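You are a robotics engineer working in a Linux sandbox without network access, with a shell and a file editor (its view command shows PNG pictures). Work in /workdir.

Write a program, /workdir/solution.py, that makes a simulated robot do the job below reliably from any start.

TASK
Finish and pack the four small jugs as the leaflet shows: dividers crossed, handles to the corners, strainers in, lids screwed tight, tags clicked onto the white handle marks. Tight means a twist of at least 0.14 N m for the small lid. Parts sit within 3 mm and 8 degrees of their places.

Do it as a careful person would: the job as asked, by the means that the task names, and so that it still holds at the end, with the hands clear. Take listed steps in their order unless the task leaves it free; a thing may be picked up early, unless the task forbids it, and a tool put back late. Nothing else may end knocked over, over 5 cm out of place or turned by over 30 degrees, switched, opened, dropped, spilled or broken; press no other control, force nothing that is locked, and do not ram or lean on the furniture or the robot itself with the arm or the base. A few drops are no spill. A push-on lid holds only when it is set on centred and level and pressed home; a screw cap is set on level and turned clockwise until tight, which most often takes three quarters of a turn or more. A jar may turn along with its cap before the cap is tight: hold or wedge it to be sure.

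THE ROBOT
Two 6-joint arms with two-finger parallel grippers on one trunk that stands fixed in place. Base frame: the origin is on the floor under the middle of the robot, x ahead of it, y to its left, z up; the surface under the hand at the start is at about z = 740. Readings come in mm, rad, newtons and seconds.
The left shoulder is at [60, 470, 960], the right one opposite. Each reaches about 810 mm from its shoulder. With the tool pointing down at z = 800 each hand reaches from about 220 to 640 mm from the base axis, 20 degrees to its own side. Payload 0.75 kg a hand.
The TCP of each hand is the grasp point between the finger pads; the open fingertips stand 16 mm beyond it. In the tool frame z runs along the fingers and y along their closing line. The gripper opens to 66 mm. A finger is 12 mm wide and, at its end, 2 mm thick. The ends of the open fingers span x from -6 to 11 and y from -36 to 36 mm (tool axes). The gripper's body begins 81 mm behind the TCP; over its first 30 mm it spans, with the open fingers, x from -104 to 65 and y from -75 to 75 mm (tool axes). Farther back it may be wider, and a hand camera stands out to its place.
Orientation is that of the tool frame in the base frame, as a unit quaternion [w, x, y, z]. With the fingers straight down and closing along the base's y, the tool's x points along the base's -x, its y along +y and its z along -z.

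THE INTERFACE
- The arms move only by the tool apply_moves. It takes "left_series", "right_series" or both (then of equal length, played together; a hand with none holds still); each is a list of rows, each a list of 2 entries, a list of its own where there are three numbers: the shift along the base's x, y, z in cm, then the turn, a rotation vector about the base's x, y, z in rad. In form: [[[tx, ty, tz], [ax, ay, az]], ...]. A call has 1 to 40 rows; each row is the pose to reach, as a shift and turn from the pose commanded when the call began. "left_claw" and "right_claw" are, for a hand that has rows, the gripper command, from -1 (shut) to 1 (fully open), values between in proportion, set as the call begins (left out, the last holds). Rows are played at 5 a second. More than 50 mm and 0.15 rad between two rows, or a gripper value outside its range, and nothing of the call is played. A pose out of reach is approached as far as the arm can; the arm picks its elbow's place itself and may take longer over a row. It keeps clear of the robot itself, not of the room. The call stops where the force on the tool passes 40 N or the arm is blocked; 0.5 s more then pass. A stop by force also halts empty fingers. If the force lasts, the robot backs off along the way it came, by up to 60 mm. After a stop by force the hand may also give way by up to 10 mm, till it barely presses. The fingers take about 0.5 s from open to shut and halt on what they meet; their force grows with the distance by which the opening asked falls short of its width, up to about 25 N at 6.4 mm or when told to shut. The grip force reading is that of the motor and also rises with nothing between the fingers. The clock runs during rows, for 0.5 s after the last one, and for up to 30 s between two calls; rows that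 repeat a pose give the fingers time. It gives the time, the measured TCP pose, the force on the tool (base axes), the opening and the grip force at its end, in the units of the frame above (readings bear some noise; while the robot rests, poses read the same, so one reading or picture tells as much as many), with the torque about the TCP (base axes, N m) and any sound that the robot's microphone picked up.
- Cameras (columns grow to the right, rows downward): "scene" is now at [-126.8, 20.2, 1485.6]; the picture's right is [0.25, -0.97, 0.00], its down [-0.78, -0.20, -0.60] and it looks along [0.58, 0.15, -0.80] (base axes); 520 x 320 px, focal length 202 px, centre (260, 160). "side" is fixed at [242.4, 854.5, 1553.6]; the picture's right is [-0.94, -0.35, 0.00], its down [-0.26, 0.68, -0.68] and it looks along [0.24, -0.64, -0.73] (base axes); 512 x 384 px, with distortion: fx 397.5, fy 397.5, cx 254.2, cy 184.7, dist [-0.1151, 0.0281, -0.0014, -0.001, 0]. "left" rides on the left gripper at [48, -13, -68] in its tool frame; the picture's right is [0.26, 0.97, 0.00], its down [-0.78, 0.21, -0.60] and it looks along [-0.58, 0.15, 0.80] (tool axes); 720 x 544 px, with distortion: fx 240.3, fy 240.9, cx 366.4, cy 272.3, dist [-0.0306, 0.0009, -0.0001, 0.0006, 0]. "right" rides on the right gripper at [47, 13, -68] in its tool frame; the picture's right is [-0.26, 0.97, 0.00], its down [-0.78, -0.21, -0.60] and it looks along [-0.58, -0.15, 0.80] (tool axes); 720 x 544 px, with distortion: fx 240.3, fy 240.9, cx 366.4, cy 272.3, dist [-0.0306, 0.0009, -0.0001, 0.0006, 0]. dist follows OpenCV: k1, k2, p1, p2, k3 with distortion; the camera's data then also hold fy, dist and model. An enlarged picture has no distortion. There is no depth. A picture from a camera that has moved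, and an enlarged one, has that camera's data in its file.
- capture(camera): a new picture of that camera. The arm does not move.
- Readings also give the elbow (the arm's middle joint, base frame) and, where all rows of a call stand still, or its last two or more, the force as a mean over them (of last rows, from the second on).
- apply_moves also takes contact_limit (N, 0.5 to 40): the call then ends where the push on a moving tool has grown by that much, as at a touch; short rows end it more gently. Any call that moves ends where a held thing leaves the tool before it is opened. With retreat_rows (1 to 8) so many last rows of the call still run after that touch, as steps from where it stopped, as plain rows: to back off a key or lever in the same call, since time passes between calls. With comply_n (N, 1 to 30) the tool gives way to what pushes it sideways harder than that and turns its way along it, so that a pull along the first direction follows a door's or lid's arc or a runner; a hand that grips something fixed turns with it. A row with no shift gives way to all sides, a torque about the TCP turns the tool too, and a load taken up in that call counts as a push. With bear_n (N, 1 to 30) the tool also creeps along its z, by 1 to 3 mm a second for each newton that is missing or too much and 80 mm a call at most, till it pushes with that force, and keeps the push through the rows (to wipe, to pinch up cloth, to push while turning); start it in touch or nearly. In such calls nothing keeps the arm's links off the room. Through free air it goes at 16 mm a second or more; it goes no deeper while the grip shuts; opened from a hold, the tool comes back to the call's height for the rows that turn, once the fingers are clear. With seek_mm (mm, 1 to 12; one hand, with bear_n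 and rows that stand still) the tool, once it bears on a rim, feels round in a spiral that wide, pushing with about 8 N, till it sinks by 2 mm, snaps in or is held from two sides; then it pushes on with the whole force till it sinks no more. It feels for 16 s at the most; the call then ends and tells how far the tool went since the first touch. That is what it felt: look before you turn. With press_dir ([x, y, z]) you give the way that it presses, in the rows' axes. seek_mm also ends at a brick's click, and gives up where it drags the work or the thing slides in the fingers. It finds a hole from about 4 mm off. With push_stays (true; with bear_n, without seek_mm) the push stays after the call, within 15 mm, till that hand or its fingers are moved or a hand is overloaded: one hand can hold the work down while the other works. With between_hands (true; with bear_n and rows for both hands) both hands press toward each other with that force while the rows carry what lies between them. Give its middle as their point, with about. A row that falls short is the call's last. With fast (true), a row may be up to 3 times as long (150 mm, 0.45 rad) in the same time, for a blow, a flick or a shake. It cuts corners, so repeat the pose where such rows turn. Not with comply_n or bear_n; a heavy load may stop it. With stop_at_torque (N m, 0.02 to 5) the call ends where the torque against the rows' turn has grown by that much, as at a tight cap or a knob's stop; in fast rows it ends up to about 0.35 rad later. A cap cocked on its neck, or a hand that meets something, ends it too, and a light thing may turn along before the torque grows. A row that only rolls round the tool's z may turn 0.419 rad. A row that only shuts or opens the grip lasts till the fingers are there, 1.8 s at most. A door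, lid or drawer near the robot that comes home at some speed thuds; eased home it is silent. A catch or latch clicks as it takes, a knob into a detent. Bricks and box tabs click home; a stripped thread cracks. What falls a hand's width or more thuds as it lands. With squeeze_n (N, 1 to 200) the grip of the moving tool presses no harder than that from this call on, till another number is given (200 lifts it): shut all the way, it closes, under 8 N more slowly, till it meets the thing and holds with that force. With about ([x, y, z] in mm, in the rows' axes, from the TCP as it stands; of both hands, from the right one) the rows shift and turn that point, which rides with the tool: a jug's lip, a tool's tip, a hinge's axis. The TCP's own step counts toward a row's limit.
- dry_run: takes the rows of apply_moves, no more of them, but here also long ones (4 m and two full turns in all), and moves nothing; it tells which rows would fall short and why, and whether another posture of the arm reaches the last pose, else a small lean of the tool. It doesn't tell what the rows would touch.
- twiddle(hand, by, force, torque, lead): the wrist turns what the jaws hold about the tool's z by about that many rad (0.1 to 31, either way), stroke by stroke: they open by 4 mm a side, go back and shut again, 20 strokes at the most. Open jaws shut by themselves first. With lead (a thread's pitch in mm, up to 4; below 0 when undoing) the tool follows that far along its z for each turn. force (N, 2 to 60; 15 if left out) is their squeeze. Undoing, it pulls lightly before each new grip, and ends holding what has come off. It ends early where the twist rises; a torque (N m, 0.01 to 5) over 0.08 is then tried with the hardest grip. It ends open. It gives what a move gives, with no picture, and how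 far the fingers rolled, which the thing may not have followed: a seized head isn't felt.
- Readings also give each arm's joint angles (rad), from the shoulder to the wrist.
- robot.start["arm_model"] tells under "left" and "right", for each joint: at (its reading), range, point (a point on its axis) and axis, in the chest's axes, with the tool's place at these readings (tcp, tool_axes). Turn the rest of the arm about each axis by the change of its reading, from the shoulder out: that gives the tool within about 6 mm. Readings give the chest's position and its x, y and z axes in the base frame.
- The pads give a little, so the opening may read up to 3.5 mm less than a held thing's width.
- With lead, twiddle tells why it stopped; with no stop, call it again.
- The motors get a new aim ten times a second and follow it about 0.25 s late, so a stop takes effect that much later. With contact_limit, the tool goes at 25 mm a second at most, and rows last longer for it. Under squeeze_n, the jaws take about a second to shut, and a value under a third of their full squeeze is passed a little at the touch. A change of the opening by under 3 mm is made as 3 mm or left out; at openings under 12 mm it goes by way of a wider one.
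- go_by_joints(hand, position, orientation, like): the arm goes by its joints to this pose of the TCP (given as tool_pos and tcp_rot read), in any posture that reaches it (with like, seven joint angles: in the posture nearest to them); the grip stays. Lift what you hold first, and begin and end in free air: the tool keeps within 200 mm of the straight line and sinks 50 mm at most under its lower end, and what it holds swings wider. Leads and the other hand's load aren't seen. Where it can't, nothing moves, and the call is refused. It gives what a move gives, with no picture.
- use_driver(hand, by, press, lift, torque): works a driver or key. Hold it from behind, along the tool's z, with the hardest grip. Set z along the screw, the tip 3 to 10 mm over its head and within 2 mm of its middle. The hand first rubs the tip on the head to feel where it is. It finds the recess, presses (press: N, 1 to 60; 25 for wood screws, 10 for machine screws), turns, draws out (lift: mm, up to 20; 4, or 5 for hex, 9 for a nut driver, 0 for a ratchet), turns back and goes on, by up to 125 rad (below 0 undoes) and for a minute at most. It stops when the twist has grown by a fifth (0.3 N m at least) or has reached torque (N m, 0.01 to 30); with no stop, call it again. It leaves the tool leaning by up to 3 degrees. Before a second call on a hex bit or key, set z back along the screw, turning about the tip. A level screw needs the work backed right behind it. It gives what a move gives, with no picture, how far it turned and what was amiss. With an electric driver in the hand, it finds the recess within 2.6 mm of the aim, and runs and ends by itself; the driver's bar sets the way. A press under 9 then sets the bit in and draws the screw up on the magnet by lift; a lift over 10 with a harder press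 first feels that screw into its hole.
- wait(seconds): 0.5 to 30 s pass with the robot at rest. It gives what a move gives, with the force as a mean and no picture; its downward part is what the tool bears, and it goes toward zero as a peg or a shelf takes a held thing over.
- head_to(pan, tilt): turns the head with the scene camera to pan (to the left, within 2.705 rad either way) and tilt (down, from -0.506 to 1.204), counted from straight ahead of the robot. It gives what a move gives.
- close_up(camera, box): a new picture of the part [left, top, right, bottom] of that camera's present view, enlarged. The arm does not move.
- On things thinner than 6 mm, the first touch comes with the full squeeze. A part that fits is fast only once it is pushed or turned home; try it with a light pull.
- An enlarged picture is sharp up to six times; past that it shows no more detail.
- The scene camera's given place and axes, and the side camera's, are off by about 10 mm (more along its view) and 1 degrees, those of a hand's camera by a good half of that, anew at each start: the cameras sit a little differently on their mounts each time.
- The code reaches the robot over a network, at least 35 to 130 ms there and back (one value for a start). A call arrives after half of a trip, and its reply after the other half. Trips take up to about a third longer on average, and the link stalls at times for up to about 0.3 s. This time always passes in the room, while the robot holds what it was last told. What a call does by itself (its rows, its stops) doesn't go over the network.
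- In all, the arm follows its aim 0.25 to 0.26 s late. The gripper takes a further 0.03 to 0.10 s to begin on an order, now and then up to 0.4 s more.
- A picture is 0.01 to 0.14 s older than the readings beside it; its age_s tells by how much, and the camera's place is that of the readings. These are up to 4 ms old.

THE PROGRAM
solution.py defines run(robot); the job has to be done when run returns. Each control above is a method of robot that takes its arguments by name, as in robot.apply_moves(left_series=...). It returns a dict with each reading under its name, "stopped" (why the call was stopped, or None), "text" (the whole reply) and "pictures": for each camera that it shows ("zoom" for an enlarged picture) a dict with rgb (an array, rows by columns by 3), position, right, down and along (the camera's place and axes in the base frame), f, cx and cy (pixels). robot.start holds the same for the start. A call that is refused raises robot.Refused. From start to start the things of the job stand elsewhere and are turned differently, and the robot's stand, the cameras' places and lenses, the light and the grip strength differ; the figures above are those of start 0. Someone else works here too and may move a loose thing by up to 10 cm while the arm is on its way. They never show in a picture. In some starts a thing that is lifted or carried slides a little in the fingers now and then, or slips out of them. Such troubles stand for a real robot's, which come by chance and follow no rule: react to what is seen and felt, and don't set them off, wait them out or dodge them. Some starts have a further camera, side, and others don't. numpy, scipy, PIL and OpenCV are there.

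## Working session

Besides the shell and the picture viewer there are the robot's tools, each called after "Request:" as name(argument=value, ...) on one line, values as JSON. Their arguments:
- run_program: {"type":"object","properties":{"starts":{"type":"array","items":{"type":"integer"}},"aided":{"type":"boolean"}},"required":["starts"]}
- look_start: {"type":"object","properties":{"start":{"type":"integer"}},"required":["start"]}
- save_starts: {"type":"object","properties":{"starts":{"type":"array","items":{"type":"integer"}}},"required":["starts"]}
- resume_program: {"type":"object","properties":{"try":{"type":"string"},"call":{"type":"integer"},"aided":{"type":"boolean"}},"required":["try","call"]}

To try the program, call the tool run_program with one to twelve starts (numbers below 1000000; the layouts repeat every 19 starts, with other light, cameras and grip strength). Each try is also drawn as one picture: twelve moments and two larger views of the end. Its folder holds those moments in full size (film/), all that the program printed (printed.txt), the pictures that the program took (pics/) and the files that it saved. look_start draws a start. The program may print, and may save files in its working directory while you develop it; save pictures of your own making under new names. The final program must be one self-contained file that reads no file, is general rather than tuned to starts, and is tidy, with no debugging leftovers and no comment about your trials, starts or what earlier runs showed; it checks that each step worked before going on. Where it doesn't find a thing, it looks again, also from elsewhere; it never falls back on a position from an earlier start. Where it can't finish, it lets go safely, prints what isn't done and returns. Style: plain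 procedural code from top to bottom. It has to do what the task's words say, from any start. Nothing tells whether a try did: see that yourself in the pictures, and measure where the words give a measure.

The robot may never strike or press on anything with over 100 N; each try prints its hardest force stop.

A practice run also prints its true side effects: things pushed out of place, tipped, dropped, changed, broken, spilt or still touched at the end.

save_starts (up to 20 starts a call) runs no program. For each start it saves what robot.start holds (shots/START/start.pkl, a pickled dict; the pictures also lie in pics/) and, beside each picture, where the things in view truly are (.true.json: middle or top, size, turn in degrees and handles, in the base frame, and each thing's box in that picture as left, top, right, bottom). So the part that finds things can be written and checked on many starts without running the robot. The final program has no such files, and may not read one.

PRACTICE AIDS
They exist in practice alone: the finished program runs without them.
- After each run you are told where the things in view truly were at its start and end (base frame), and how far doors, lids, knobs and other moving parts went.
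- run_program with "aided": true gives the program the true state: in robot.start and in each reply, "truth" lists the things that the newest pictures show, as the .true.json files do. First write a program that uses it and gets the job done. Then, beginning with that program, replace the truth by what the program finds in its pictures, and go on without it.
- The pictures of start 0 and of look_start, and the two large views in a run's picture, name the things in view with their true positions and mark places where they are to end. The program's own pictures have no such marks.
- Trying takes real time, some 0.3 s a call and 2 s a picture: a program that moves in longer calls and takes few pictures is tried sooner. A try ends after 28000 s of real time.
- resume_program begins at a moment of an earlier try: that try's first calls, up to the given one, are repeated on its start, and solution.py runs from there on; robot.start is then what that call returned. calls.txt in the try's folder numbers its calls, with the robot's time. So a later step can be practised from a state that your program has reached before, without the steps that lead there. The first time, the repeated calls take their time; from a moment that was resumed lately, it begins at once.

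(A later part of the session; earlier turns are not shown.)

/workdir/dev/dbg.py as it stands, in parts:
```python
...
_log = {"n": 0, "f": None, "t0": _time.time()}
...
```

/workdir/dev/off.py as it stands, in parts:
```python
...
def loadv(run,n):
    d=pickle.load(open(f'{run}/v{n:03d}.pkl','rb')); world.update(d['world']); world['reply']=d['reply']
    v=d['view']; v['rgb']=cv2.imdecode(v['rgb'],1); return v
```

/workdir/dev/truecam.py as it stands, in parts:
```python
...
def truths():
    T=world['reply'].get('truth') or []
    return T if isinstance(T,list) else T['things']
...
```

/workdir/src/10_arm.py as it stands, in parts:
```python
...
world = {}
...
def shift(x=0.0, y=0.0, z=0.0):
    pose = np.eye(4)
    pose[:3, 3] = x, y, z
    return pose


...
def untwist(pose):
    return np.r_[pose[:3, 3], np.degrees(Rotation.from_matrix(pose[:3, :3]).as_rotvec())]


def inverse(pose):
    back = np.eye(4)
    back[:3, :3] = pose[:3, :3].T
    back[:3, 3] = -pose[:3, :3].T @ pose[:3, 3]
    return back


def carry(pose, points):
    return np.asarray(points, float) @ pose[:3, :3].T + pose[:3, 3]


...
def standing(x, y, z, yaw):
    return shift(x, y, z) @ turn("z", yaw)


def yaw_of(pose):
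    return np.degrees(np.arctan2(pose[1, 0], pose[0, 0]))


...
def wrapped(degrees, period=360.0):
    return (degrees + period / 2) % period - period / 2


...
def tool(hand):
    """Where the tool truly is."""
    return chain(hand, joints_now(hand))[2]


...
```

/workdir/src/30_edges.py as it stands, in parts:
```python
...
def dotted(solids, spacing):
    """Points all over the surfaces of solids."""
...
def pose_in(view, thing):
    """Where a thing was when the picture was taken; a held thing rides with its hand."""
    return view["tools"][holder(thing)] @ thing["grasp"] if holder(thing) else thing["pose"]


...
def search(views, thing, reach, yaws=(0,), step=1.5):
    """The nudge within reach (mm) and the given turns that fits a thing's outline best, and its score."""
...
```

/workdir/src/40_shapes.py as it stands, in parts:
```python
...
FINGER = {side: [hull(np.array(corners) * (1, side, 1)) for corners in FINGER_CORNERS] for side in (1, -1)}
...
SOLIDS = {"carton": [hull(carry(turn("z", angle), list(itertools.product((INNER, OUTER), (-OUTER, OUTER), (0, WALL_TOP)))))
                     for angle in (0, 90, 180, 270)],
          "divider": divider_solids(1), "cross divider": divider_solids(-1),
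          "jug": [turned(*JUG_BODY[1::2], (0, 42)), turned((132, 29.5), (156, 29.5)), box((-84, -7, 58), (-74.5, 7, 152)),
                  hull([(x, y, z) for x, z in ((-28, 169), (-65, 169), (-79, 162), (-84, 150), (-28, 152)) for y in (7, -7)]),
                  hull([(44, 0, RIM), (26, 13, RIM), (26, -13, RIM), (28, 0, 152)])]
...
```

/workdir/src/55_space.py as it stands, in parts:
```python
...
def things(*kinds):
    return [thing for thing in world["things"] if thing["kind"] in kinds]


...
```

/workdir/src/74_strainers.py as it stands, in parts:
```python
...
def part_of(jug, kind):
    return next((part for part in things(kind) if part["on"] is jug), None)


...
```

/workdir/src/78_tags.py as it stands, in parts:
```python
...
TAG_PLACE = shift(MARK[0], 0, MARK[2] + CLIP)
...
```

View /tmp/m.png

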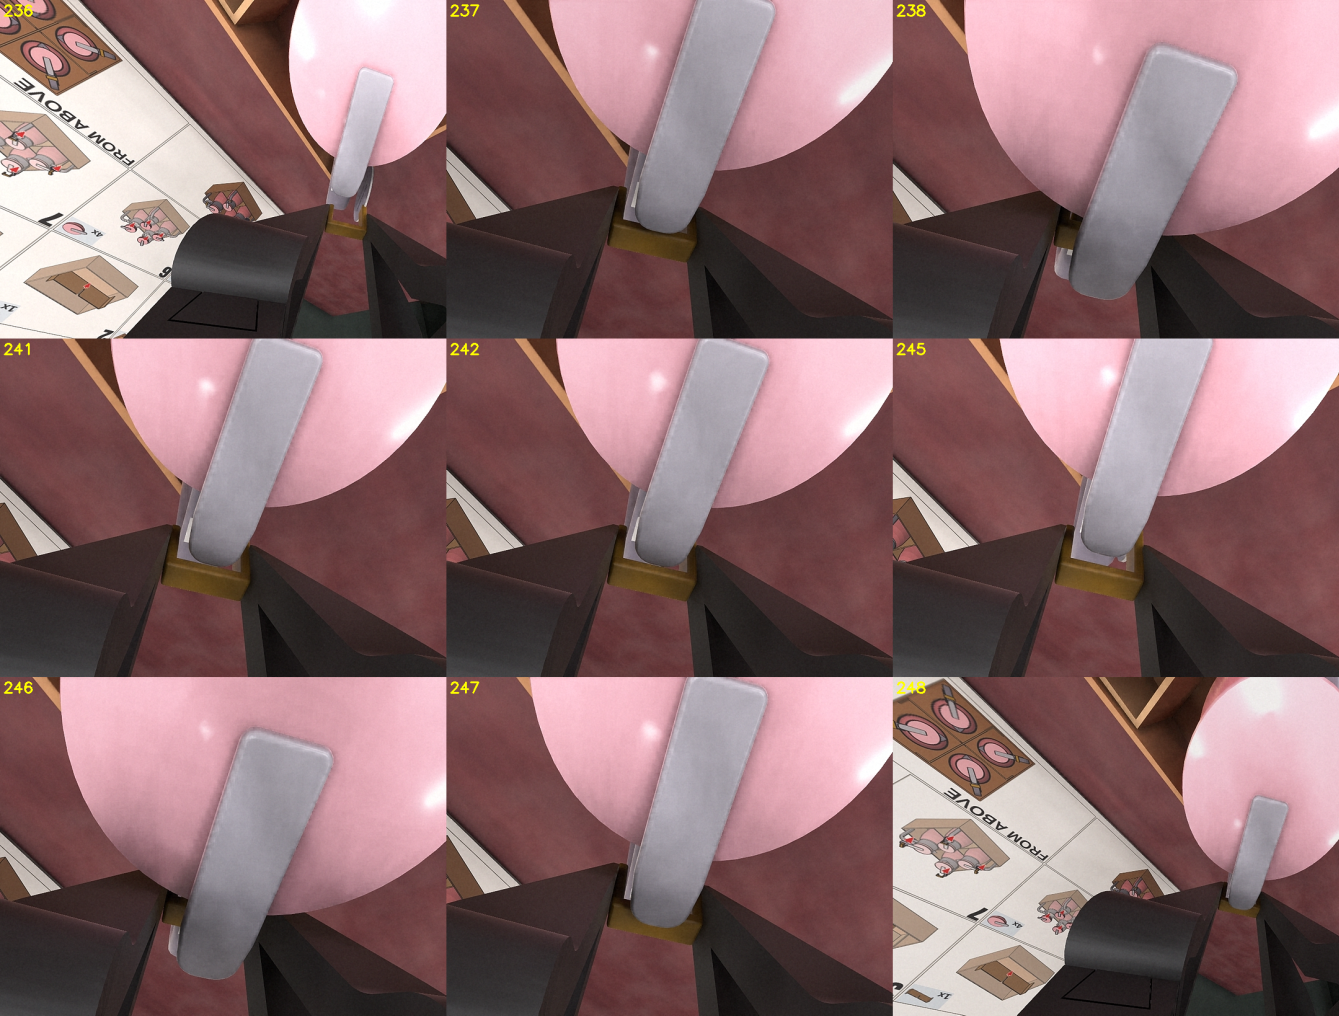

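```bash
cd /workdir && cat dev/off.py; cat src/76_lids.py; sed -n 1,80p src/55_space.py
```

```text
# offline access to the sources
import glob,pickle,sys,os
os.environ.setdefault('OMP_NUM_THREADS','1'); os.environ.setdefault('OPENBLAS_NUM_THREADS','1')
exec(compile(''.join(open(f).read() for f in sorted(glob.glob('/workdir/src/*.py')))+open('/workdir/dev/dbg.py').read(),'all','exec'))
_log['off']='print'
np.set_printoptions(suppress=True,linewidth=200,precision=2)
class FakeRobot: pass
def fake(start):
    r=FakeRobot(); r.start=pickle.load(open(f'/workdir/shots/{start%19}/start.pkl','rb')); set_up(r)
def old(f):
    p=pickle.load(open(f,'rb')); world['reply']=p['state']
    cam=min(HANDS,key=lambda h:np.linalg.norm(p['position']-p['state'][h+'_tool_pos']))
    return view_of(cam,p)
def loadv(run,n):
    d=pickle.load(open(f'{run}/v{n:03d}.pkl','rb')); world.update(d['world']); world['reply']=d['reply']
    v=d['view']; v['rgb']=cv2.imdecode(v['rgb'],1); return v


# ---------------------------------------------------------------- lids

THREAD_START, THREAD_TURN = 163.0, 360.0    # the lid's height as its thread takes, and the turn from there
THREAD_END = 159.5
SNUG, TIGHT = 0.17, 0.34                    # N m as read; the wrist's friction adds up to 0.05


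def wrist(hand):
    return np.degrees(read_joints(hand)[5])


def roll(degrees, step, aside=(0, 0), **options):
    """Turns the left tool clockwise about its own axis; gives the angle by which it went."""
    aim, count, before = shift(*aside) @ world["left"]["aim"], int(np.ceil(degrees / step)), wrist("left")
    play("left", [aim @ turn("z", degrees * k / count) for k in range(1, count + 1)], **options)
    return wrist("left") - before


def twist_felt():
    return world["reply"]["left_moment"][2]


def set_lid_on(jug):
    """Sets a lid level into a jug's mouth, turned so that its lever will end over the handle."""
    def posed(z):
        return jug["pose"] @ standing(0, 0, z, THREAD_TURN)

    def upright_and_wound_back(grasp):
        wound = np.degrees(joints_for("left", posed(THREAD_START) @ grasp)[5])
        return np.inf if tilt_of(grasp) > 1 else max(0, wound) / 60

    lid, _ = fetch("lid", lambda: [posed(THREAD_START + 8)], 12, upright_and_wound_back)
    for _ in range(4):
        hover("left", lambda: posed(RIM + 18), jug)
        foot = lid["grasp"][:3, 3]
        settle("left", holding("left", posed(RIM + 7)), 0.8, foot)
        left = lower("left", holding("left", posed(THREAD_START)), foot, 6, 5)
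        trace("LEFT", float(left), between(posed(THREAD_START), lid["pose"]))  # DBG
        if left < 4:
            lid["on"], lid["turned"] = jug, 0.0
            return
        go("left", above("left", tool("left"), 12), 5)
    raise Trouble("a lid does not go into its jug")


def release_lid(lid):
    """Lets go of a lid that sits in its jug; the jug may have gone along with it."""
    jug, held = lid["on"], lid["pose"]
    along = max(0, lid["turned"] - THREAD_TURN)
    relocate(jug, standing(*held[:2, 3], jug["pose"][2, 3], yaw_of(jug["pose"]) - along))
    lid["turned"] -= along
    lid["pose"] = standing(*carry(jug["pose"], (0, 0, THREAD_START - lid["turned"] / 120)), yaw_of(held))
    let_go("left", 66, 58)


def regrip(lid):
    """Takes a lid that sits in its jug anew, upright and with the wrist wound back."""
    def plan():
        upright = [grasp for grasp, _ in grasps("lid") if tilt_of(grasp) < 1]
        return 0, min(upright, key=lambda grasp: wrapped(np.degrees(joints_for("left", lid["pose"] @ grasp)[5]) - 15)), None

    if holder(lid):
        release_lid(lid)
    pick("left", lid, plan)


def tighten(lid):
    """Screws a lid down till it stops.

    The hand presses on it and keeps to the jug's place; at the end the jug's handle is wedged in the carton's corner.
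    """
    axis, lead = place_of(lid["on"])[:2, 3], np.zeros(2)

    def steer():
        before = lead.copy()
        lead[:] = np.clip(lead + 0.5 * (axis - tool("left")[:2, 3]), -7, 7)
        return lead - before

    def press(newtons):
        steer()
        bear("left", pointing((*(axis + lead), tool("left")[2, 3]), yaw_of(tool("left")) + 180), -newtons * UP)

    fresh = holder(lid) and np.hypot(*lid["grasp"][:2, 3]) < 2 and tilt_of(lid["grasp"]) < 2
    firm, stop_at, snug_at = False, -np.inf, np.inf
    for _ in range(90):
        ahead = THREAD_TURN - lid["turned"]
        if not fresh or wrist("left") > 160 or (ahead < 200 and wrist("left") + ahead > 140 and not firm):
            regrip(lid)
            fresh, firm, lead[:] = True, False, 0
        if ahead > 30 and twist_felt() < SNUG:
            press(7)
            lid["turned"] += roll(min(60, ahead - 25, 166 - wrist("left")), 8, stop_at_torque=0.2)
            firm = False
        else:
            if not firm:
                press(10)
            lid["turned"] += roll(4, 2) if twist_felt() < SNUG else roll(2, 2, steer())
            firm = True
        trace("TURN", float(lid["turned"]), "twist", float(twist_felt()), "Fz", float(force("left")[2]), lid["pose"][:2, 3] - axis, lead)  # DBG
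        snug_at = min(snug_at, lid["turned"]) if twist_felt() > SNUG else np.inf
        if twist_felt() > TIGHT or (lid["turned"] > snug_at + 20 and twist_felt() > SNUG + 0.04):
            if lid["turned"] > THREAD_TURN - 8 or lid["turned"] < stop_at + 10:
                return
            stop_at, fresh = lid["turned"], False
    raise Trouble("a lid does not get tight")


def put_lid(cell):
    jug = jug_in(cell)
    if part_of(jug, "lid") is None:
        draw_carton_near()
        set_lid_on(jug)
    lid = part_of(jug, "lid")
    if not lid.get("tight"):
        tighten(lid)
        release_lid(lid)
        in_place("left", lid)
        seen = lid["pose"]
        jug["pose"] = standing(*seen[:2, 3], jug["pose"][2, 3], yaw_of(jug["pose"]))
        in_place("left", jug)
        trace("RESULT", between(jug["pose"], seen), "jug", between(place_of(jug), jug["pose"]))  # DBG
        short = wrapped(yaw_of(seen) - yaw_of(jug["pose"]))
        if short > 5:
            lid["turned"] = THREAD_TURN - short
            raise Trouble("a lid is not screwed home")
        lid["pose"], lid["tight"] = jug["pose"] @ standing(0, 0, THREAD_END, np.clip(short - np.clip(short, -1.5, 1.5), -3, 3)), True
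    centre(jug, 2.2)


# ---------------------------------------------------------------- room to move

DOTS = {kind: dotted(solids, 4) for kind, solids in SOLIDS.items()}
LOAD_DOTS = {kind: dotted(solids, 8) for kind, solids in SOLIDS.items()}
FINGER_DOTS, BODY_DOTS = dotted(FINGER[1], 5), dotted(BODY, 12)
ROOMY = 30.0


def things(*kinds):
    return [thing for thing in world["things"] if thing["kind"] in kinds]


def rests_on(thing, support):
    return thing is not None and (thing is support or rests_on(thing["on"], support))


def other_hand(hand):
    return HANDS[1 - HANDS.index(hand)]


def hand_dots(hand, pose, opening):
    """Balls (x, y, z, radius) that make up a hand and its forearm."""
    finger = FINGER_DOTS + (0, opening / 2, 0)
    elbow, wrist = chain(hand, joints_for(hand, pose))[0][2:4]
    parts = ((carry(pose, np.r_[finger, finger * (1, -1, 1)]), 0), (carry(pose, BODY_DOTS), 3),
             (np.linspace(elbow, wrist, 12), 40))
    return np.concatenate([np.c_[dots, np.full(len(dots), radius)] for dots, radius in parts])


def obstacles(hand, *skipped):
    """What a hand has to keep clear of: the things that it doesn't hold, and the other hand."""
    dots = [carry(thing["pose"], DOTS[thing["kind"]]) for thing in world["things"]
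            if not rests_on(thing, world[hand]["held"]) and not any(thing is one for one in skipped)]
    other = other_hand(hand)
    dots.append(hand_dots(other, tool(other), gap(other))[:, :3])
    return cKDTree(np.concatenate(dots), balanced_tree=False, compact_nodes=False)


def clearance(tree, balls):
    near = tree.query(balls[:, :3], distance_upper_bound=ROOMY + 40)[0]
    return min(ROOMY, (np.minimum(near, balls[:, 2] - TABLE) - balls[:, 3]).min())


def room(hand, pose, opening, tree):
    """The clearance of a hand at a pose, along with what it holds."""
    balls, held = hand_dots(hand, pose, opening), world[hand]["held"]
    if held:
        dots = carry(pose @ held["grasp"], LOAD_DOTS[held["kind"]])
        balls = np.r_[balls, np.c_[dots, np.zeros(len(dots))]]
    return clearance(tree, balls)


def within_reach(hand, pose, inward=0.0):
    """A pose, drawn toward the shoulder as far as is needed to reach it."""
    back = -radial(bearing(hand, carry(pose, (0, 0, -HAND_LENGTH))))[0]
    for distance in np.arange(inward, inward + 200, 4):
        if leeway(hand, shift(*distance * back) @ pose) > 0:
            break
    return shift(*distance * back) @ pose


def above(hand, pose, height):
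    return within_reach(hand, shift(z=height) @ pose)


def clear_above(hand, pose):
    """A pose, raised till the hand and its load have room there."""
    tree = obstacles(hand)
    for rise in range(0, 240, 15):
        raised = above(hand, pose, rise)
        if room(hand, raised, gap(hand), tree) >= 20:
            break
    return raised


def route(hand, goal, opening):
    """Tool poses that lead to a goal up, across and down, by a short way with 20 mm of room or nearly so."""
    start, tree = tool(hand), obstacles(hand)
```

```bash
cd /workdir && cat > dev/t_lever.py <<'E'
exec(open('/workdir/dev/off.py').read())
import re
_log['off']=True
def nums(s): return [float(x) for x in re.findall(r'-?\d+\.?\d*',s)]
lever=dotted([SOLIDS['lid'][2]],1.0); fd=dotted(FINGER[1][:1],1.0)
for run in sys.argv[1:]:
    L=open(run+'/log.txt').read().split('\n'); on=False; last=None; recs=[]; cur=None
    for l in L:
        if ' STEP ' in l: on=' tag ' in l; cur=None
        if not on: continue
        m=re.search(r' view (\d+) (\w+)',l)
        if m: last=(int(m[1]),m[2]); cur=None
        if "'squeeze_n': 200" in l and 'play left' in l and cur is not None: cur['hard']=True; cur['z0']=nums(l.split(' at ')[1])[2]
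        if ' PUSH ' in l and last[1]=='left':
            if cur is None: cur=dict(view=last[0],P=[],hard=False); recs.append(cur)
            n=nums(l.split('PUSH')[1]); cur['P'].append((n[:3],n[3:6],'True' in l,cur['hard']))
    for r in recs:
        if not r['hard']: continue
        try: loadv(run,r['view'])
        except Exception as e: continue
        tag=world['left']['held']; jug=min(things('jug'),key=lambda j:np.linalg.norm((j['pose']@TAG_PLACE-tag['pose'])[:3,3])); lid=part_of(jug,'lid')
        T=jug['pose']@TAG_PLACE@inverse(tag['grasp'])
        f=fd+(0,10.2,0); f=carry(T,np.r_[f,f*(1,-1,1)])
        d=cKDTree(carry(lid['pose'],lever)).query(f)[0].min()
        rel=inverse(jug['pose'])@T
        soft=[p for p in r['P'] if not p[3]]; hard=[p for p in r['P'] if p[3]]
        snap=any(p[2] for p in r['P'])
        print(run[5:],r['view'],'jug %4.0f'%yaw_of(jug['pose']),'lever %4.1f'%wrapped(yaw_of(lid['pose'])-yaw_of(jug['pose'])),'cam','in ' if rel[0,0]>0 else 'out','lean %3.0f'%np.degrees(np.arcsin(-rel[0,2])),'clear %.1f'%d,'soft %.1f'%soft[-1][1][2],'F %.0f'%max([p[0][2] for p in hard]+[0]),'xy',np.round(hard[-1][1][:2],1) if hard else '', 'SNAP' if snap else 'NONE')
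E
python dev/t_lever.py runs/055_* runs/058_* runs/059_* 2>&1 | sort -k10,10 -k8,8 -k12,12n | cut -c1-150
```

```text
058_start32 217 jug   44 lever  0.0 cam in  lean  15 clear 6.6 soft 0.0 F 16 xy [-0.9 -0.5] SNAP
055_start22 239 jug  134 lever  0.0 cam in  lean  15 clear 6.8 soft 0.4 F 14 xy [-1.   0.5] SNAP
059_start45 226 jug  133 lever  0.0 cam in  lean  15 clear 6.8 soft -0.7 F 16 xy [-0.9  0.6] SNAP
058_start31 212 jug -133 lever  0.0 cam out lean  15 clear 6.2 soft -1.2 F 17 xy [-1.4  0.4] SNAP
055_start23 212 jug -136 lever  0.0 cam out lean  15 clear 6.6 soft -0.3 F 27 xy [-1.3  0.2] NONE
058_start40 217 jug   43 lever  0.0 cam out lean  15 clear 6.7 soft -0.4 F 12 xy [-1.2 -0.9] SNAP
058_start56 229 jug -136 lever  0.0 cam out lean  15 clear 6.7 soft -0.5 F 15 xy [-1.2 -0.4] SNAP
058_start46 234 jug  131 lever  0.8 cam in  lean  16 clear 5.5 soft -0.9 F 16 xy [-1.2  0.2] SNAP
058_start46 218 jug -135 lever  0.0 cam in  lean  16 clear 6.0 soft -0.6 F 16 xy [-1.4  0.2] SNAP
055_start25 217 jug -135 lever  0.0 cam in  lean  16 clear 6.3 soft -0.5 F 25 xy [-1.2  0.2] SNAP
055_start25 233 jug  133 lever  0.0 cam in  lean  16 clear 6.4 soft 0.4 F 13 xy [-1.4  0.1] SNAP
058_start32 233 jug  135 lever  0.0 cam in  lean  16 clear 6.4 soft -0.5 F 17 xy [-0.8  0.3] SNAP
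059_start47 245 jug -140 lever  0.0 cam in  lean  16 clear 6.4 soft -2.8 F 22 xy [-1.4  0.3] NONE
058_start38 224 jug -137 lever  0.0 cam in  lean  16 clear 6.5 soft -0.8 F 19 xy [-1.6 -0.1] SNAP
059_start45 242 jug -136 lever  0.0 cam in  lean  16 clear 6.5 soft -3.1 F 3 xy [-2.   1.2] SNAP
059_start47 237 jug -138 lever  0.0 cam in  lean  16 clear 6.5 soft -2.8 F 24 xy [-2.2  0.2] NONE
055_start34 283 jug  134 lever  0.0 cam in  lean  16 clear 6.6 soft -0.1 F 16 xy [-0.6  0.1] SNAP
058_start38 256 jug  133 lever  0.0 cam in  lean  16 clear 6.6 soft -0.5 F 25 xy [-0.7 -0.2] NONE
058_start56 245 jug  135 lever  0.0 cam in  lean  16 clear 6.6 soft -0.5 F 17 xy [-1.6  0. ] SNAP
059_start52 242 jug  133 lever -0.2 cam in  lean  16 clear 6.6 soft -0.1 F 15 xy [-1.4  0.2] SNAP
059_start55 231 jug   46 lever  0.0 cam in  lean  16 clear 6.6 soft 0.0 F 12 xy [-1.1 -0.6] SNAP
059_start43 233 jug   46 lever  0.0 cam in  lean  16 clear 6.7 soft -0.6 F 15 xy [-1.4 -1.1] SNAP
055_start34 267 jug -139 lever  0.0 cam in  lean  16 clear 7.0 soft -0.4 F 15 xy [-1.4  0.8] SNAP
059_start43 217 jug  135 lever  0.0 cam in  lean  16 clear 7.0 soft -0.1 F 15 xy [-0.7 -0.2] SNAP
058_start30 214 jug -134 lever  0.0 cam out lean  16 clear 6.4 soft -0.2 F 12 xy [-0.4 -0.2] SNAP
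058_start31 228 jug  -43 lever  0.0 cam out lean  16 clear 6.4 soft 0.5 F 16 xy [-0.2  0.7] SNAP
058_start40 201 jug -137 lever  0.0 cam out lean  16 clear 6.6 soft -1.2 F 15 xy [-1.4  0.6] SNAP
059_start52 226 jug -139 lever  0.0 cam out lean  16 clear 6.6 soft -0.0 F 22 xy [-1.7  0.2] SNAP
059_start29 207 jug  -44 lever  0.0 cam out lean  16 clear 6.9 soft 0.3 F 14 xy [0.6 0.4] SNAP
059_start29 223 jug   51 lever  0.0 cam out lean  16 clear 6.9 soft 0.5 F 17 xy [-0.9 -0.4] SNAP
059_start39 196 jug   45 lever  0.0 cam out lean  16 clear 6.9 soft -0.1 F 17 xy [-0.5 -0.7] SNAP
058_start31 244 jug  137 lever  0.0 cam in  lean  17 clear 6.4 soft 0.5 F 14 xy [-0.8  0.5] SNAP
058_start38 260 jug  131 lever  0.0 cam in  lean  17 clear 6.4 soft -2.1 F 23 xy [-0.5 -0.8] NONE
059_start39 230 jug  134 lever  0.0 cam in  lean  17 clear 6.4 soft 0.2 F 15 xy [-0.6 -0.2] SNAP
058_start30 230 jug  135 lever  0.0 cam in  lean  17 clear 6.5 soft 0.2 F 15 xy [-1.8  0.2] SNAP
059_start29 239 jug  139 lever  0.0 cam in  lean  17 clear 6.5 soft -2.6 F 22 xy [-1.  -0.1] NONE
059_start55 247 jug  129 lever  0.0 cam in  lean  17 clear 6.6 soft -0.8 F 14 xy [-1.2 -0.1] SNAP
055_start22 223 jug -136 lever  0.0 cam in  lean  17 clear 6.9 soft -0.1 F 14 xy [-1.4  0.5] SNAP
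058_start40 233 jug  132 lever  0.0 cam in  lean  17 clear 7.0 soft -0.4 F 14 xy [-1.7  0.3] SNAP
059_start39 214 jug -140 lever  0.0 cam out lean  17 clear 6.4 soft -0.1 F 14 xy [-1.5  0.6] SNAP
059_start29 243 jug  138 lever  0.0 cam in  lean  18 clear 6.3 soft -0.4 F 14 xy [-2.3 -0. ] SNAP
059_start47 273 jug  112 lever -0.3 cam in  lean  32 clear 3.4 soft 2.1 F 25 xy [-0.8 -0.1] NONE
059_start47 269 jug  117 lever -0.3 cam in  lean  32 clear 3.7 soft 2.2 F 23 xy [-0.5 -0.3] NONE
059_start47 279 jug  110 lever -0.3 cam in  lean  32 clear 6.1 soft -0.2 F 23 xy [-1.3  0.4] NONE
059_start47 283 jug  109 lever -0.3 cam in  lean  32 clear 6.1 soft 0.5 F 19 xy [-1.3  2. ] NONE
059_start47 265 jug  121 lever -0.3 cam in  lean  33 clear 3.5 soft 3.1 F 24 xy [-1.1  0.3] NONE
058_start32 201 jug  -45 lever  0.0 cam out lean -14 clear 6.0 soft -1.0 F 17 xy [1.  0.7] SNAP
058_start32 183 jug -140 lever  0.0 cam out lean -14 clear 6.3 soft -1.1 F 15 xy [-0.4  0.6] SNAP
055_start25 185 jug  -51 lever  0.0 cam out lean -14 clear 7.0 soft -1.0 F 16 xy [1.3 0.5] SNAP
059_start54 207 jug   43 lever  0.0 cam in  lean -15 clear 6.3 soft -2.4 F 15 xy [-0.2 -1.7] SNAP
058_start31 196 jug   47 lever  0.4 cam in  lean -15 clear 6.8 soft -0.9 F 14 xy [-1.1 -1.6] SNAP
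055_start23 196 jug   44 lever  0.0 cam in  lean -15 clear 8.4 soft -1.5 F 15 xy [-0.4 -0.3] SNAP
058_start38 206 jug   43 lever  0.0 cam in  lean -15 clear 8.4 soft -1.2 F 15 xy [-0.8 -0.7] SNAP
055_start22 207 jug   45 lever  0.0 cam out lean -15 clear 5.9 soft -1.0 F 13 xy [-0.1 -1. ] SNAP
055_start22 191 jug  -49 lever  0.0 cam out lean -15 clear 6.0 soft -0.5 F 15 xy [1.2 0.4] SNAP
055_start34 251 jug   44 lever  0.0 cam out lean -15 clear 6.0 soft -0.4 F 13 xy [-0.4 -1.1] SNAP
058_start46 199 jug  -45 lever  0.0 cam out lean -15 clear 6.0 soft -0.7 F 16 xy [0.8 0.6] SNAP
059_start43 185 jug  -49 lever  0.0 cam out lean -15 clear 6.4 soft -1.5 F 14 xy [1.4 0. ] SNAP
059_start45 194 jug  -46 lever  0.0 cam out lean -15 clear 6.4 soft -1.3 F 18 xy [1.3 0.9] SNAP
059_start45 210 jug   41 lever  0.4 cam out lean -15 clear 6.4 soft -1.0 F 14 xy [-0.6 -1.1] SNAP
059_start55 199 jug -135 lever  0.0 cam out lean -15 clear 6.4 soft 0.1 F 13 xy [-1.   0.8] SNAP
055_start25 201 jug   44 lever  0.0 cam out lean -15 clear 6.5 soft -1.0 F 16 xy [-0.2 -0.6] SNAP
059_start55 215 jug  -44 lever  0.0 cam out lean -15 clear 6.5 soft -0.9 F 15 xy [0.9 0.3] SNAP
059_start43 201 jug -135 lever  0.0 cam out lean -15 clear 6.6 soft -1.6 F 16 xy [-0.8  0.7] SNAP
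058_start38 240 jug  -46 lever  0.0 cam out lean -15 clear 6.7 soft -0.5 F 16 xy [1.  0.8] SNAP
059_start47 221 jug   42 lever  0.0 cam out lean -15 clear 6.8 soft -1.9 F 15 xy [-0.5 -0.3] SNAP
058_start40 185 jug  -52 lever  0.0 cam in  lean -16 clear 6.4 soft -0.8 F 16 xy [0.7 1.4] SNAP
058_start30 198 jug  -49 lever  0.0 cam in  lean -16 clear 6.6 soft -1.0 F 17 xy [1.1 1.7] SNAP
055_start34 235 jug  -49 lever  0.0 cam in  lean -16 clear 6.9 soft -0.5 F 14 xy [0.8 0.8] SNAP
059_start52 194 jug   44 lever  0.0 cam in  lean -16 clear 7.1 soft -2.1 F 15 xy [-0.7 -1.1] SNAP
059_start52 210 jug  -46 lever  0.0 cam in  lean -16 clear 7.5 soft -1.1 F 14 xy [0.5 1.2] SNAP
059_start39 180 jug  -51 lever  0.0 cam in  lean -16 clear 7.6 soft -0.5 F 14 xy [0.6 1. ] SNAP
058_start56 213 jug   46 lever  0.0 cam in  lean -16 clear 8.2 soft 0.3 F 15 xy [-0.8 -0.4] SNAP
059_start47 205 jug  -47 lever  0.1 cam in  lean -16 clear 8.2 soft -0.9 F 19 xy [1. 1.] SNAP
058_start30 180 jug   43 lever  0.0 cam in  lean -16 clear 8.7 soft 0.9 F 20 xy [-0.7 -0.5] SNAP
055_start23 180 jug  -51 lever  0.0 cam in  lean -16 clear 8.9 soft -1.1 F 14 xy [0.6 0.6] SNAP
058_start56 197 jug  -49 lever  0.0 cam in  lean -16 clear 9.1 soft 0.2 F 14 xy [0.5 0.6] SNAP
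059_start29 191 jug -131 lever  0.0 cam in  lean -16 clear 9.3 soft 0.2 F 17 xy [-2.  1.] SNAP
058_start46 183 jug   46 lever  0.0 cam in  lean -17 clear 7.4 soft -0.2 F 16 xy [-0.8 -0.2] SNAP
059_start54 191 jug  -47 lever  0.0 cam out lean -21 clear 10.0 soft -2.7 F 18 xy [1.5 0.9] SNAP
```

```bash
cd /workdir && cat dev/dbg.py | sed -n 1,200p; cat dev/tagrel.py; cat dev/tru.py
```

```text
import pickle as _pickle, time as _time
_log = {"n": 0, "f": None, "t0": _time.time()}
def _fmt(a):
    if isinstance(a, np.ndarray): return np.array2string(a, precision=2, suppress_small=True, max_line_width=250).replace("\n", "")
    if isinstance(a, float): return "%.2f" % a
    return str(a)
def trace(*a):
    if _log.get("off"):
        if _log["off"] == "print": print(*map(_fmt, a))
        return
    if _log["f"] is None: _log["f"] = open("log.txt", "w")
    r = world["reply"]
    if a[0] == "play":
        h = a[1]; _log["calls"] = _log.get("calls", 0) + 1
        extra = [l for l in r["text"].split("\n") if not l.startswith(("t:", "left", "right", "chest", "head", "stops so far"))]
        a = a + ("at", tool(h)[:3, 3], "lag", between(world[h]["aim"], read_pose(h)), "F", r[h + "_ft_force"], "M", r[h + "_moment"], "gap", gap(h), r[h + "_gripper_force"], extra or "")
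    _log["f"].write("%.1f " % r.get("t", -1) + " ".join(map(_fmt, a)) + "\n"); _log["f"].flush()
def keep(view):
    if _log.get("off"): return
    _log["n"] += 1; view["n"] = _log["n"]
    st = {k: world[k] for k in world if k not in ("robot", "reply", "cov")}
    _pickle.dump({"view": dict(view, rgb=cv2.imencode(".png", view["rgb"])[1]), "world": st, "reply": {k: v for k, v in world["reply"].items() if k not in ("pictures", "arm_model")}}, open("v%03d.pkl" % _log["n"], "wb"))
    trace("view", _log["n"], view["camera"])
import faulthandler as _fh
_LIMIT = 6000
def _watch():
    if _log.get("off"): return
    if _time.time() - _log["t0"] > _LIMIT: raise SystemExit("watchdog: total time")
    _fh.dump_traceback_later(600, exit=True)
class _Counted:
    """counts calls, keeps truth"""
    def __init__(s, robot): s._r = robot; s.start = robot.start; s.Refused = robot.Refused
    def __getattr__(s, name):
        f = getattr(s._r, name)
        def call(**kw):
            _watch(); r = f(**kw); _log["call"] = _log.get("call", 0) + 1
            if r.get("truth"): _log["truth"] = r["truth"]
            _log["last"] = r
            return r
        return call
def checkpoint(name):
    if _log.get("off"): return
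    st = {k: world[k] for k in world if k not in ("robot", "reply", "cov")}
    _pickle.dump({"world": st, "call": _log.get("call", 0), "n": _log["n"], "reply": {k: v for k, v in world["reply"].items() if k not in ("pictures", "arm_model")}}, open("cp_%s.pkl" % name, "wb"))
    trace("checkpoint", name, "call", _log.get("call", 0))
def begin(robot):
    """dev entry: set up afresh or from an embedded checkpoint"""
    _watch(); robot = _Counted(robot)
    if _RESUME is None:
        set_up(robot); return None
    import base64
    d = _pickle.loads(base64.b64decode(_RESUME)); world.clear(); world.update(d["world"]); world.update(robot=robot, reply=d["reply"])
    _log["call"] = d["call"]; _log["n"] = d["n"]
    return d
_RESUME = None
exec(open('dev/truecam.py').read())
run=sys.argv[1]
for n in map(int,sys.argv[2:]):
    v=loadv('runs/%s'%run,n); T=truths(); h=v['camera']; tag=world[h]['held']; P=pose_in(v,tag)
    t=min([x for x in T if x['name']=='clip tag'] or [None],key=lambda x:x and np.linalg.norm(np.array(x['centre'])-P[:3,3]))
    jug=min(things('jug'),key=lambda j:np.linalg.norm((j['pose']@TAG_PLACE-P)[:3,3]))
    j=min([x for x in T if x['name']=='small jug'] or [None],key=lambda x:x and np.linalg.norm(np.array(x['centre'][:2])-jug['pose'][:2,3]))
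    l=min([x for x in T if x['name']=='small lid'] or [None],key=lambda x:x and np.linalg.norm(np.array(x['centre'][:2])-jug['pose'][:2,3]))
    mine=untwist(inverse(jug['pose']@TAG_PLACE)@P)
    print(n,'mine',mine.round(1),'grasp',tag['grasp'][:3,3].round(1),'gap',gap(h),'jug',jug['pose'][:2,3],round(yaw_of(jug['pose'])))
    if t and j:
        J=standing(*j['centre'],j['yaw'])@shift(20,0,-86)
        print('    true',(inverse(J@TAG_PLACE)@standing(*t['centre'],t['yaw'])@shift(0,1.2,27.5))[:3,3].round(1),'yaw',t['yaw']-j['yaw'],'tilt',t['tilt'],'jug',J[:2,3],j['yaw'],j['tilt'],j['foot_top_z'],'lid',l and l['yaw'])
"""tru.py RUN 'name|name' views... : truth at the reply before each view, and the belief of held things"""
import pickle,sys,re,numpy as np
for n in map(int,sys.argv[3:]):
    d=pickle.load(open('runs/%s/v%03d.pkl'%(sys.argv[1],n),'rb')); T=d['reply'].get('truth') or []; T=T if isinstance(T,list) else T['things']
    H=[d['world'][h]['held'] for h in ('left','right') if d['world'][h]['held']]
    print(n,d['reply']['t'],*['%s(%d %d %d y%d t%d)'%(t['name'].split()[-1][:4],*t['centre'],t['yaw'],t['tilt']) for t in T if re.search(sys.argv[2],t['name'])],'| held',*[h['pose'][:3,3].round(1) for h in H])
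```

```bash
cd /workdir && cat dev/truecam.py | head -30; python - <<'E'
import pickle
for run,ns in (('059_start47',(237,238,245,246)),('058_start38',(256,257,260)),('059_start29',(239,240)),('055_start23',(212,213))):
  for n in ns:
    d=pickle.load(open(f'runs/{run}/v{n:03d}.pkl','rb')); T=d['reply'].get('truth') or []; T=T if isinstance(T,list) else T['things']
    print(run,n,[t['name'] for t in T])
print(T[:1])
E
```

```text
exec(open('/workdir/dev/off.py').read()); exec(open('/workdir/dev/shape.py').read())
_log['off']=True
def truths():
    T=world['reply'].get('truth') or []
    return T if isinstance(T,list) else T['things']
NAME={'jug':('small jug',(-20,0,86)),'carton':('display carton',(0,0,50)),'tag':('clip tag',(0,0,-27.5)),'lid':('small lid',(-7.2,0,16)),'strainer':('tea strainer',(0,0,27)),'divider':('card divider',(0,0,45)),'cross divider':('card divider',(0,0,45))}
def truepose(t,T):
    if t['kind'] not in NAME: return None
    nm,c=NAME[t['kind']]; mine=carry(t['pose'],c)
    C=[x for x in T if x['name']==nm and np.linalg.norm(np.array(x['centre'])-mine)<14 and ('divider' not in nm or abs(wrapped(x['yaw']-yaw_of(t['pose']),180))<20)]
    if not C: return None
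    x=C[0]; yaw=yaw_of(t['pose'])+wrapped(x['yaw']-yaw_of(t['pose']),180 if 'divider' in nm else 90 if t['kind']=='carton' else 360)
    return standing(*x['centre'],yaw)@shift(*-np.array(c,float)),x['tilt']
def camfit(v,kinds=('jug','carton','divider','cross divider')):
    T=truths(); rows=[]
    for t in things(*kinds):
        p=truepose(t,T)
        if p and p[1] in (0,180) and not holder(t):
            r=drawn(v,t,t['pose']); rows.append(moved(p[0],r))
    rows=np.concatenate(rows); C=v['pose']
    def fn(x): return moved(C@inverse(nudged(C,x)),rows)
    x,sd=shapefit([(v,fn,lambda r,x:np.ones(len(r),bool),range(6))],np.zeros(6),[5,5,5,1,1,1],[14,14,10,8,6,4,3,3,2,2])
    return x,sd
059_start47 237 ['display carton', 'card divider', 'card divider', 'small jug', 'tea strainer', 'small jug', 'tea strainer', 'small jug', 'tea strainer', 'small jug', 'tea strainer', 'small lid', 'clip tag', 'small lid', 'clip tag', 'small lid']
059_start47 238 ['display carton', 'card divider', 'card divider', 'small jug', 'tea strainer', 'small jug', 'tea strainer', 'small jug', 'tea strainer', 'small jug', 'tea strainer', 'small lid', 'clip tag', 'small lid', 'clip tag', 'small lid']
059_start47 245 ['display carton', 'card divider', 'card divider', 'small jug', 'tea strainer', 'small jug', 'tea strainer', 'small jug', 'tea strainer', 'small jug', 'tea strainer', 'small lid', 'clip tag', 'small lid', 'clip tag', 'small lid']
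059_start47 246 ['display carton', 'card divider', 'card divider', 'small jug', 'tea strainer', 'small jug', 'tea strainer', 'small jug', 'tea strainer', 'small jug', 'tea strainer', 'small lid', 'clip tag', 'small lid', 'clip tag', 'small lid']
058_start38 256 ['display carton', 'card divider', 'card divider', 'small jug', 'tea strainer', 'small jug', 'tea strainer', 'small jug', 'tea strainer', 'small jug', 'tea strainer', 'small lid', 'clip tag', 'small lid', 'clip tag', 'small lid']
058_start38 257 ['display carton', 'card divider', 'card divider', 'small jug', 'tea strainer', 'small jug', 'tea strainer', 'small jug', 'tea strainer', 'small jug', 'tea strainer', 'small lid', 'clip tag', 'small lid', 'clip tag', 'small lid']
058_start38 260 ['display carton', 'card divider', 'card divider', 'small jug', 'tea strainer', 'small jug', 'tea strainer', 'small jug', 'tea strainer', 'small jug', 'tea strainer', 'small lid', 'clip tag', 'small lid', 'clip tag', 'small lid']
059_start29 239 ['display carton', 'card divider', 'card divider', 'small jug', 'tea strainer', 'small jug', 'tea strainer', 'small jug', 'tea strainer', 'small jug', 'tea strainer', 'small lid', 'clip tag', 'small lid', 'clip tag', 'small lid']
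059_start29 240 ['display carton', 'card divider', 'card divider', 'small jug', 'tea strainer', 'small jug', 'tea strainer', 'small jug', 'tea strainer', 'small jug', 'tea strainer', 'small lid', 'clip tag', 'small lid', 'clip tag', 'small lid']
055_start23 212 ['display carton', 'card divider', 'card divider', 'small jug', 'tea strainer', 'small jug', 'tea strainer', 'small jug', 'tea strainer', 'small jug', 'tea strainer', 'small lid', 'clip tag', 'small lid', 'clip tag', 'small lid']
055_start23 213 ['display carton', 'card divider', 'card divider', 'small jug', 'tea strainer', 'small jug', 'tea strainer', 'small jug', 'tea strainer', 'small jug', 'tea strainer', 'small lid', 'clip tag', 'small lid', 'clip tag', 'small lid']
[{'name': 'display carton', 'centre': [461.0, 230.0, 790.0], 'size': [251.0, 251.0, 100.0], 'yaw': -91.0, 'tilt': 0, 'foot_top_z': [740.0, 840.0]}]
```

```bash
cd /workdir && cat > dev/t_rel.py <<'E'
exec(open('dev/truecam.py').read())
import re
def nums(s): return [float(x) for x in re.findall(r'-?\d+\.?\d*',s)]
rows=[]
for run in sys.argv[1:]:
    L=open(run+'/log.txt').read().split('\n'); on=False; last=None; recs=[]; cur=None
    for l in L:
        if ' STEP ' in l: on=' tag ' in l; cur=None
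        if not on: continue
        m=re.search(r' view (\d+) (\w+)',l)
        if m: last=(int(m[1]),m[2]); cur=None
        if "'squeeze_n': 200" in l and 'play left' in l and cur is not None: cur['hard']=True
        if ' PUSH ' in l and last[1]=='left':
            if cur is None: cur=dict(view=last[0],P=[],hard=False); recs.append(cur)
            n=nums(l.split('PUSH')[1]); cur['P'].append((n[:3],n[3:6],'True' in l,cur['hard']))
    for r in recs:
        if not r['hard']: continue
        try: v=loadv(run,r['view'])
        except Exception as e: continue
        T=truths(); tag=world['left']['held']; P=pose_in(v,tag)
        jug=min(things('jug'),key=lambda j:np.linalg.norm((j['pose']@TAG_PLACE-P)[:3,3]))
        ts=[x for x in T if x['name']=='clip tag' and np.linalg.norm(np.array(x['centre'])-carry(P,(0,0,-27.5)))<20]
        js=[x for x in T if x['name']=='small jug' and np.linalg.norm(np.array(x['centre'])-carry(jug['pose'],(-20,0,86)))<20]
        if not(ts and js): continue
        t,j=ts[0],js[0]; J=standing(*j['centre'],j['yaw'])@shift(20,0,-86)
        mine=(inverse(jug['pose']@TAG_PLACE)@P)
        # truth's middle is 27.5 below the top: compare there
        a=carry(mine,(0,0,-27.5)); b=carry(inverse(J@TAG_PLACE),t['centre'])
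        rel=inverse(jug['pose'])@tool('left')
        soft=[p for p in r['P'] if not p[3]]; hard=[p for p in r['P'] if p[3]]
        print(run[5:],r['view'],'cam','in ' if rel[0,0]>0 else 'out','lean %3.0f'%np.degrees(np.arcsin(-rel[0,2])),'true-mine',(b-a).round(1),'my tilt',untwist(mine)[3:5].round(1),'true tilt',t['tilt'],j['tilt'],'soft %.1f'%soft[-1][1][2],'F %.0f'%max([p[0][2] for p in hard]+[0]),'SNAP' if any(p[2] for p in r['P']) else 'NONE')
E
python dev/t_rel.py runs/05[0-9]_* 2>&1 | sort -k4,4 -k6,6n | cut -c1-150
```

```text
053_start16 227 cam in  lean -23 true-mine [ 3.3 -0.9  0.9] my tilt [-0.7  0.1] true tilt 8 0 soft -0.1 F 24 SNAP
053_start1 188 cam in  lean -22 true-mine [ 2.4 -2.  -0.4] my tilt [-0.7 -0.1] true tilt 7 0 soft 0.0 F 24 SNAP
053_start1 204 cam in  lean -21 true-mine [ 2.7 -0.   1.8] my tilt [-0.1  0.1] true tilt 5 0 soft -0.6 F 19 SNAP
050_start4 218 cam in  lean -17 true-mine [-1.  -1.1 -2.8] my tilt [0. 0.] true tilt 1 0 soft 2.2 F 16 SNAP
058_start30 198 cam in  lean -17 true-mine [0.5 0.3 2.3] my tilt [ 0.2 -0.5] true tilt 1 0 soft -1.0 F 17 SNAP
058_start40 185 cam in  lean -17 true-mine [0.6 0.4 1.1] my tilt [ 0.5 -0.7] true tilt 2 0 soft -0.8 F 16 SNAP
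058_start46 183 cam in  lean -17 true-mine [ 0.6 -0.5  0.4] my tilt [ 0.4 -0.2] true tilt 1 0 soft -0.2 F 16 SNAP
059_start39 180 cam in  lean -17 true-mine [0.7 0.4 1.5] my tilt [ 0.4 -0.2] true tilt 1 0 soft -0.5 F 14 SNAP
059_start47 205 cam in  lean -17 true-mine [0.3 1.3 0.8] my tilt [-0.2 -0.4] true tilt 0 0 soft -0.9 F 19 SNAP
059_start52 210 cam in  lean -17 true-mine [0.5 1.  1.8] my tilt [ 0.1 -0.6] true tilt 1 0 soft -1.1 F 14 SNAP
053_start14 234 cam in  lean -16 true-mine [0.6 0.8 1.3] my tilt [ 0.1 -0.2] true tilt 2 0 soft -0.7 F 18 SNAP
055_start23 180 cam in  lean -16 true-mine [-0.3  0.7  1.7] my tilt [0.5 0.1] true tilt 1 0 soft -1.1 F 14 SNAP
055_start23 196 cam in  lean -16 true-mine [0.1 0.6 2.4] my tilt [-0.1 -0.3] true tilt 0 0 soft -1.5 F 15 SNAP
055_start34 235 cam in  lean -16 true-mine [0.8 0.3 0.7] my tilt [ 0.1 -0.3] true tilt 1 0 soft -0.5 F 14 SNAP
058_start30 180 cam in  lean -16 true-mine [ 0.9 -0.2  0.4] my tilt [ 0.9 -0.3] true tilt 1 0 soft 0.9 F 20 SNAP
058_start56 197 cam in  lean -16 true-mine [0.1 0.5 1.3] my tilt [ 0.3 -0.4] true tilt 1 0 soft 0.2 F 14 SNAP
058_start56 213 cam in  lean -16 true-mine [0.  0.  0.8] my tilt [0.7 0. ] true tilt 1 0 soft 0.3 F 15 SNAP
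059_start29 191 cam in  lean -16 true-mine [1.  0.8 0.2] my tilt [-0.2 -0. ] true tilt 1 0 soft 0.2 F 17 SNAP
059_start52 194 cam in  lean -16 true-mine [ 0.6 -0.   3.6] my tilt [-0.1  0. ] true tilt 1 0 soft -2.1 F 15 SNAP
050_start2 207 cam in  lean -15 true-mine [-0.4  0.7  0.6] my tilt [-0.1 -0. ] true tilt 2 0 soft -0.3 F 17 SNAP
050_start4 202 cam in  lean -15 true-mine [ 0.6 -0.9  1.5] my tilt [0. 0.] true tilt 2 0 soft -0.9 F 14 SNAP
053_start2 193 cam in  lean -15 true-mine [-0.2 -0.4  1.5] my tilt [0.8 0.1] true tilt 1 0 soft -0.5 F 16 SNAP
058_start31 196 cam in  lean -15 true-mine [-0.1 -0.4  1.8] my tilt [-0.1  0. ] true tilt 0 0 soft -0.9 F 14 SNAP
058_start38 206 cam in  lean -15 true-mine [-0.1  0.4  2.3] my tilt [0.8 0.2] true tilt 1 0 soft -1.2 F 15 SNAP
059_start54 207 cam in  lean -15 true-mine [0.4 1.2 2.9] my tilt [-0.2 -0.1] true tilt 0 0 soft -2.4 F 15 SNAP
050_start2 223 cam in  lean  16 true-mine [ 1.5 -0.   1.4] my tilt [-0.1 -0.1] true tilt 1 0 soft -0.5 F 17 SNAP
058_start38 224 cam in  lean  16 true-mine [2.4 1.  1.5] my tilt [0.1 0. ] true tilt 0 0 soft -0.8 F 19 SNAP
058_start31 244 cam in  lean  17 true-mine [0.6 0.7 0.3] my tilt [0. 0.] true tilt 2 0 soft 0.5 F 14 SNAP
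053_start14 218 cam out lean -24 true-mine [-1.2 -0.5  1.1] my tilt [0.4 0.1] true tilt 1 0 soft -0.7 F 14 SNAP
053_start17 214 cam out lean -24 true-mine [-2.7 -0.   1. ] my tilt [ 0.  -0.4] true tilt 1 0 soft -0.4 F 16 SNAP
053_start7 201 cam out lean -24 true-mine [-1.5 -0.3  1.1] my tilt [0.2 0. ] true tilt 1 0 soft -0.1 F 15 SNAP
053_start9 201 cam out lean -24 true-mine [-3.1  0.7  1.3] my tilt [ 0.  -0.4] true tilt 0 0 soft -1.2 F 14 SNAP
053_start16 211 cam out lean -23 true-mine [-2.4 -0.1  1.2] my tilt [ 0.3 -0.2] true tilt 1 0 soft -0.7 F 14 SNAP
053_start9 185 cam out lean -23 true-mine [-1.5 -0.3  2.5] my tilt [-0.  -0.1] true tilt 1 0 soft -0.9 F 16 SNAP
050_start15 206 cam out lean -16 true-mine [-1.8 -0.6  1.2] my tilt [ 0.3 -0.3] true tilt 1 0 soft -0.4 F 10 SNAP
053_start17 230 cam out lean -16 true-mine [-1.8  0.5  0.6] my tilt [0.1 0.1] true tilt 1 0 soft -0.5 F 14 SNAP
053_start7 217 cam out lean -16 true-mine [-0.9 -0.4  1.4] my tilt [-0.1 -0.1] true tilt 1 0 soft -0.5 F 16 SNAP
059_start43 185 cam out lean -16 true-mine [-2.5  0.   2. ] my tilt [ 0.2 -0.6] true tilt 0 0 soft -1.5 F 14 SNAP
059_start45 194 cam out lean -16 true-mine [-1.6 -0.4  2. ] my tilt [ 0.2 -0.7] true tilt 1 0 soft -1.3 F 18 SNAP
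050_start15 222 cam out lean -15 true-mine [-1.8  0.1  1. ] my tilt [-0. -0.] true tilt 1 0 soft -0.8 F 15 SNAP
055_start22 207 cam out lean -15 true-mine [-3.2  0.1  1.8] my tilt [ 0.2 -0. ] true tilt 1 0 soft -1.0 F 13 SNAP
055_start25 185 cam out lean -15 true-mine [-2.5  0.6  2.3] my tilt [ 0.  -0.5] true tilt 1 0 soft -1.0 F 16 SNAP
055_start25 201 cam out lean -15 true-mine [-2.9 -0.4  2. ] my tilt [ 0.2 -0. ] true tilt 1 0 soft -1.0 F 16 SNAP
055_start34 251 cam out lean -15 true-mine [-1.3 -0.2  0.6] my tilt [ 0.  -0.2] true tilt 1 0 soft -0.4 F 13 SNAP
058_start32 183 cam out lean -15 true-mine [-1.1 -0.1  1.7] my tilt [-0.1 -0.1] true tilt 2 0 soft -1.1 F 15 SNAP
058_start46 199 cam out lean -15 true-mine [-2.  -0.4  1.2] my tilt [-0.2  0.4] true tilt 1 0 soft -0.7 F 16 SNAP
059_start45 210 cam out lean -15 true-mine [-1.7 -0.5  1.7] my tilt [ 0.7 -0.1] true tilt 1 0 soft -1.0 F 14 SNAP
059_start47 221 cam out lean -15 true-mine [-1.5 -0.3  2.2] my tilt [0.  0.2] true tilt 2 0 soft -1.9 F 15 SNAP
059_start55 199 cam out lean -15 true-mine [-1.   0.1  0.6] my tilt [-0.5 -0.1] true tilt 1 0 soft 0.1 F 13 SNAP
059_start55 215 cam out lean -15 true-mine [-1.5  0.2  2.1] my tilt [ 0.3 -0.1] true tilt 1 0 soft -0.9 F 15 SNAP
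055_start22 191 cam out lean -14 true-mine [-1.7 -0.3  1.1] my tilt [-0.2  0.3] true tilt 1 0 soft -0.5 F 15 SNAP
058_start32 201 cam out lean -14 true-mine [-2.3 -1.1  1.4] my tilt [0.3 0. ] true tilt 2 0 soft -1.0 F 17 SNAP
059_start43 201 cam out lean -14 true-mine [-2.1 -0.4  1.7] my tilt [0.5 0.7] true tilt 2 0 soft -1.6 F 16 SNAP
053_start2 209 cam out lean  15 true-mine [-0.9 -0.8  1.4] my tilt [-0.1 -0.2] true tilt 1 0 soft -0.8 F 12 SNAP
059_start39 196 cam out lean  16 true-mine [-0.5 -0.5  1. ] my tilt [ 0.6 -0. ] true tilt 1 0 soft -0.1 F 17 SNAP
059_start29 207 cam out lean  17 true-mine [-0.3  0.3  0.3] my tilt [-0.3  0.2] true tilt 0 0 soft 0.3 F 14 SNAP
```

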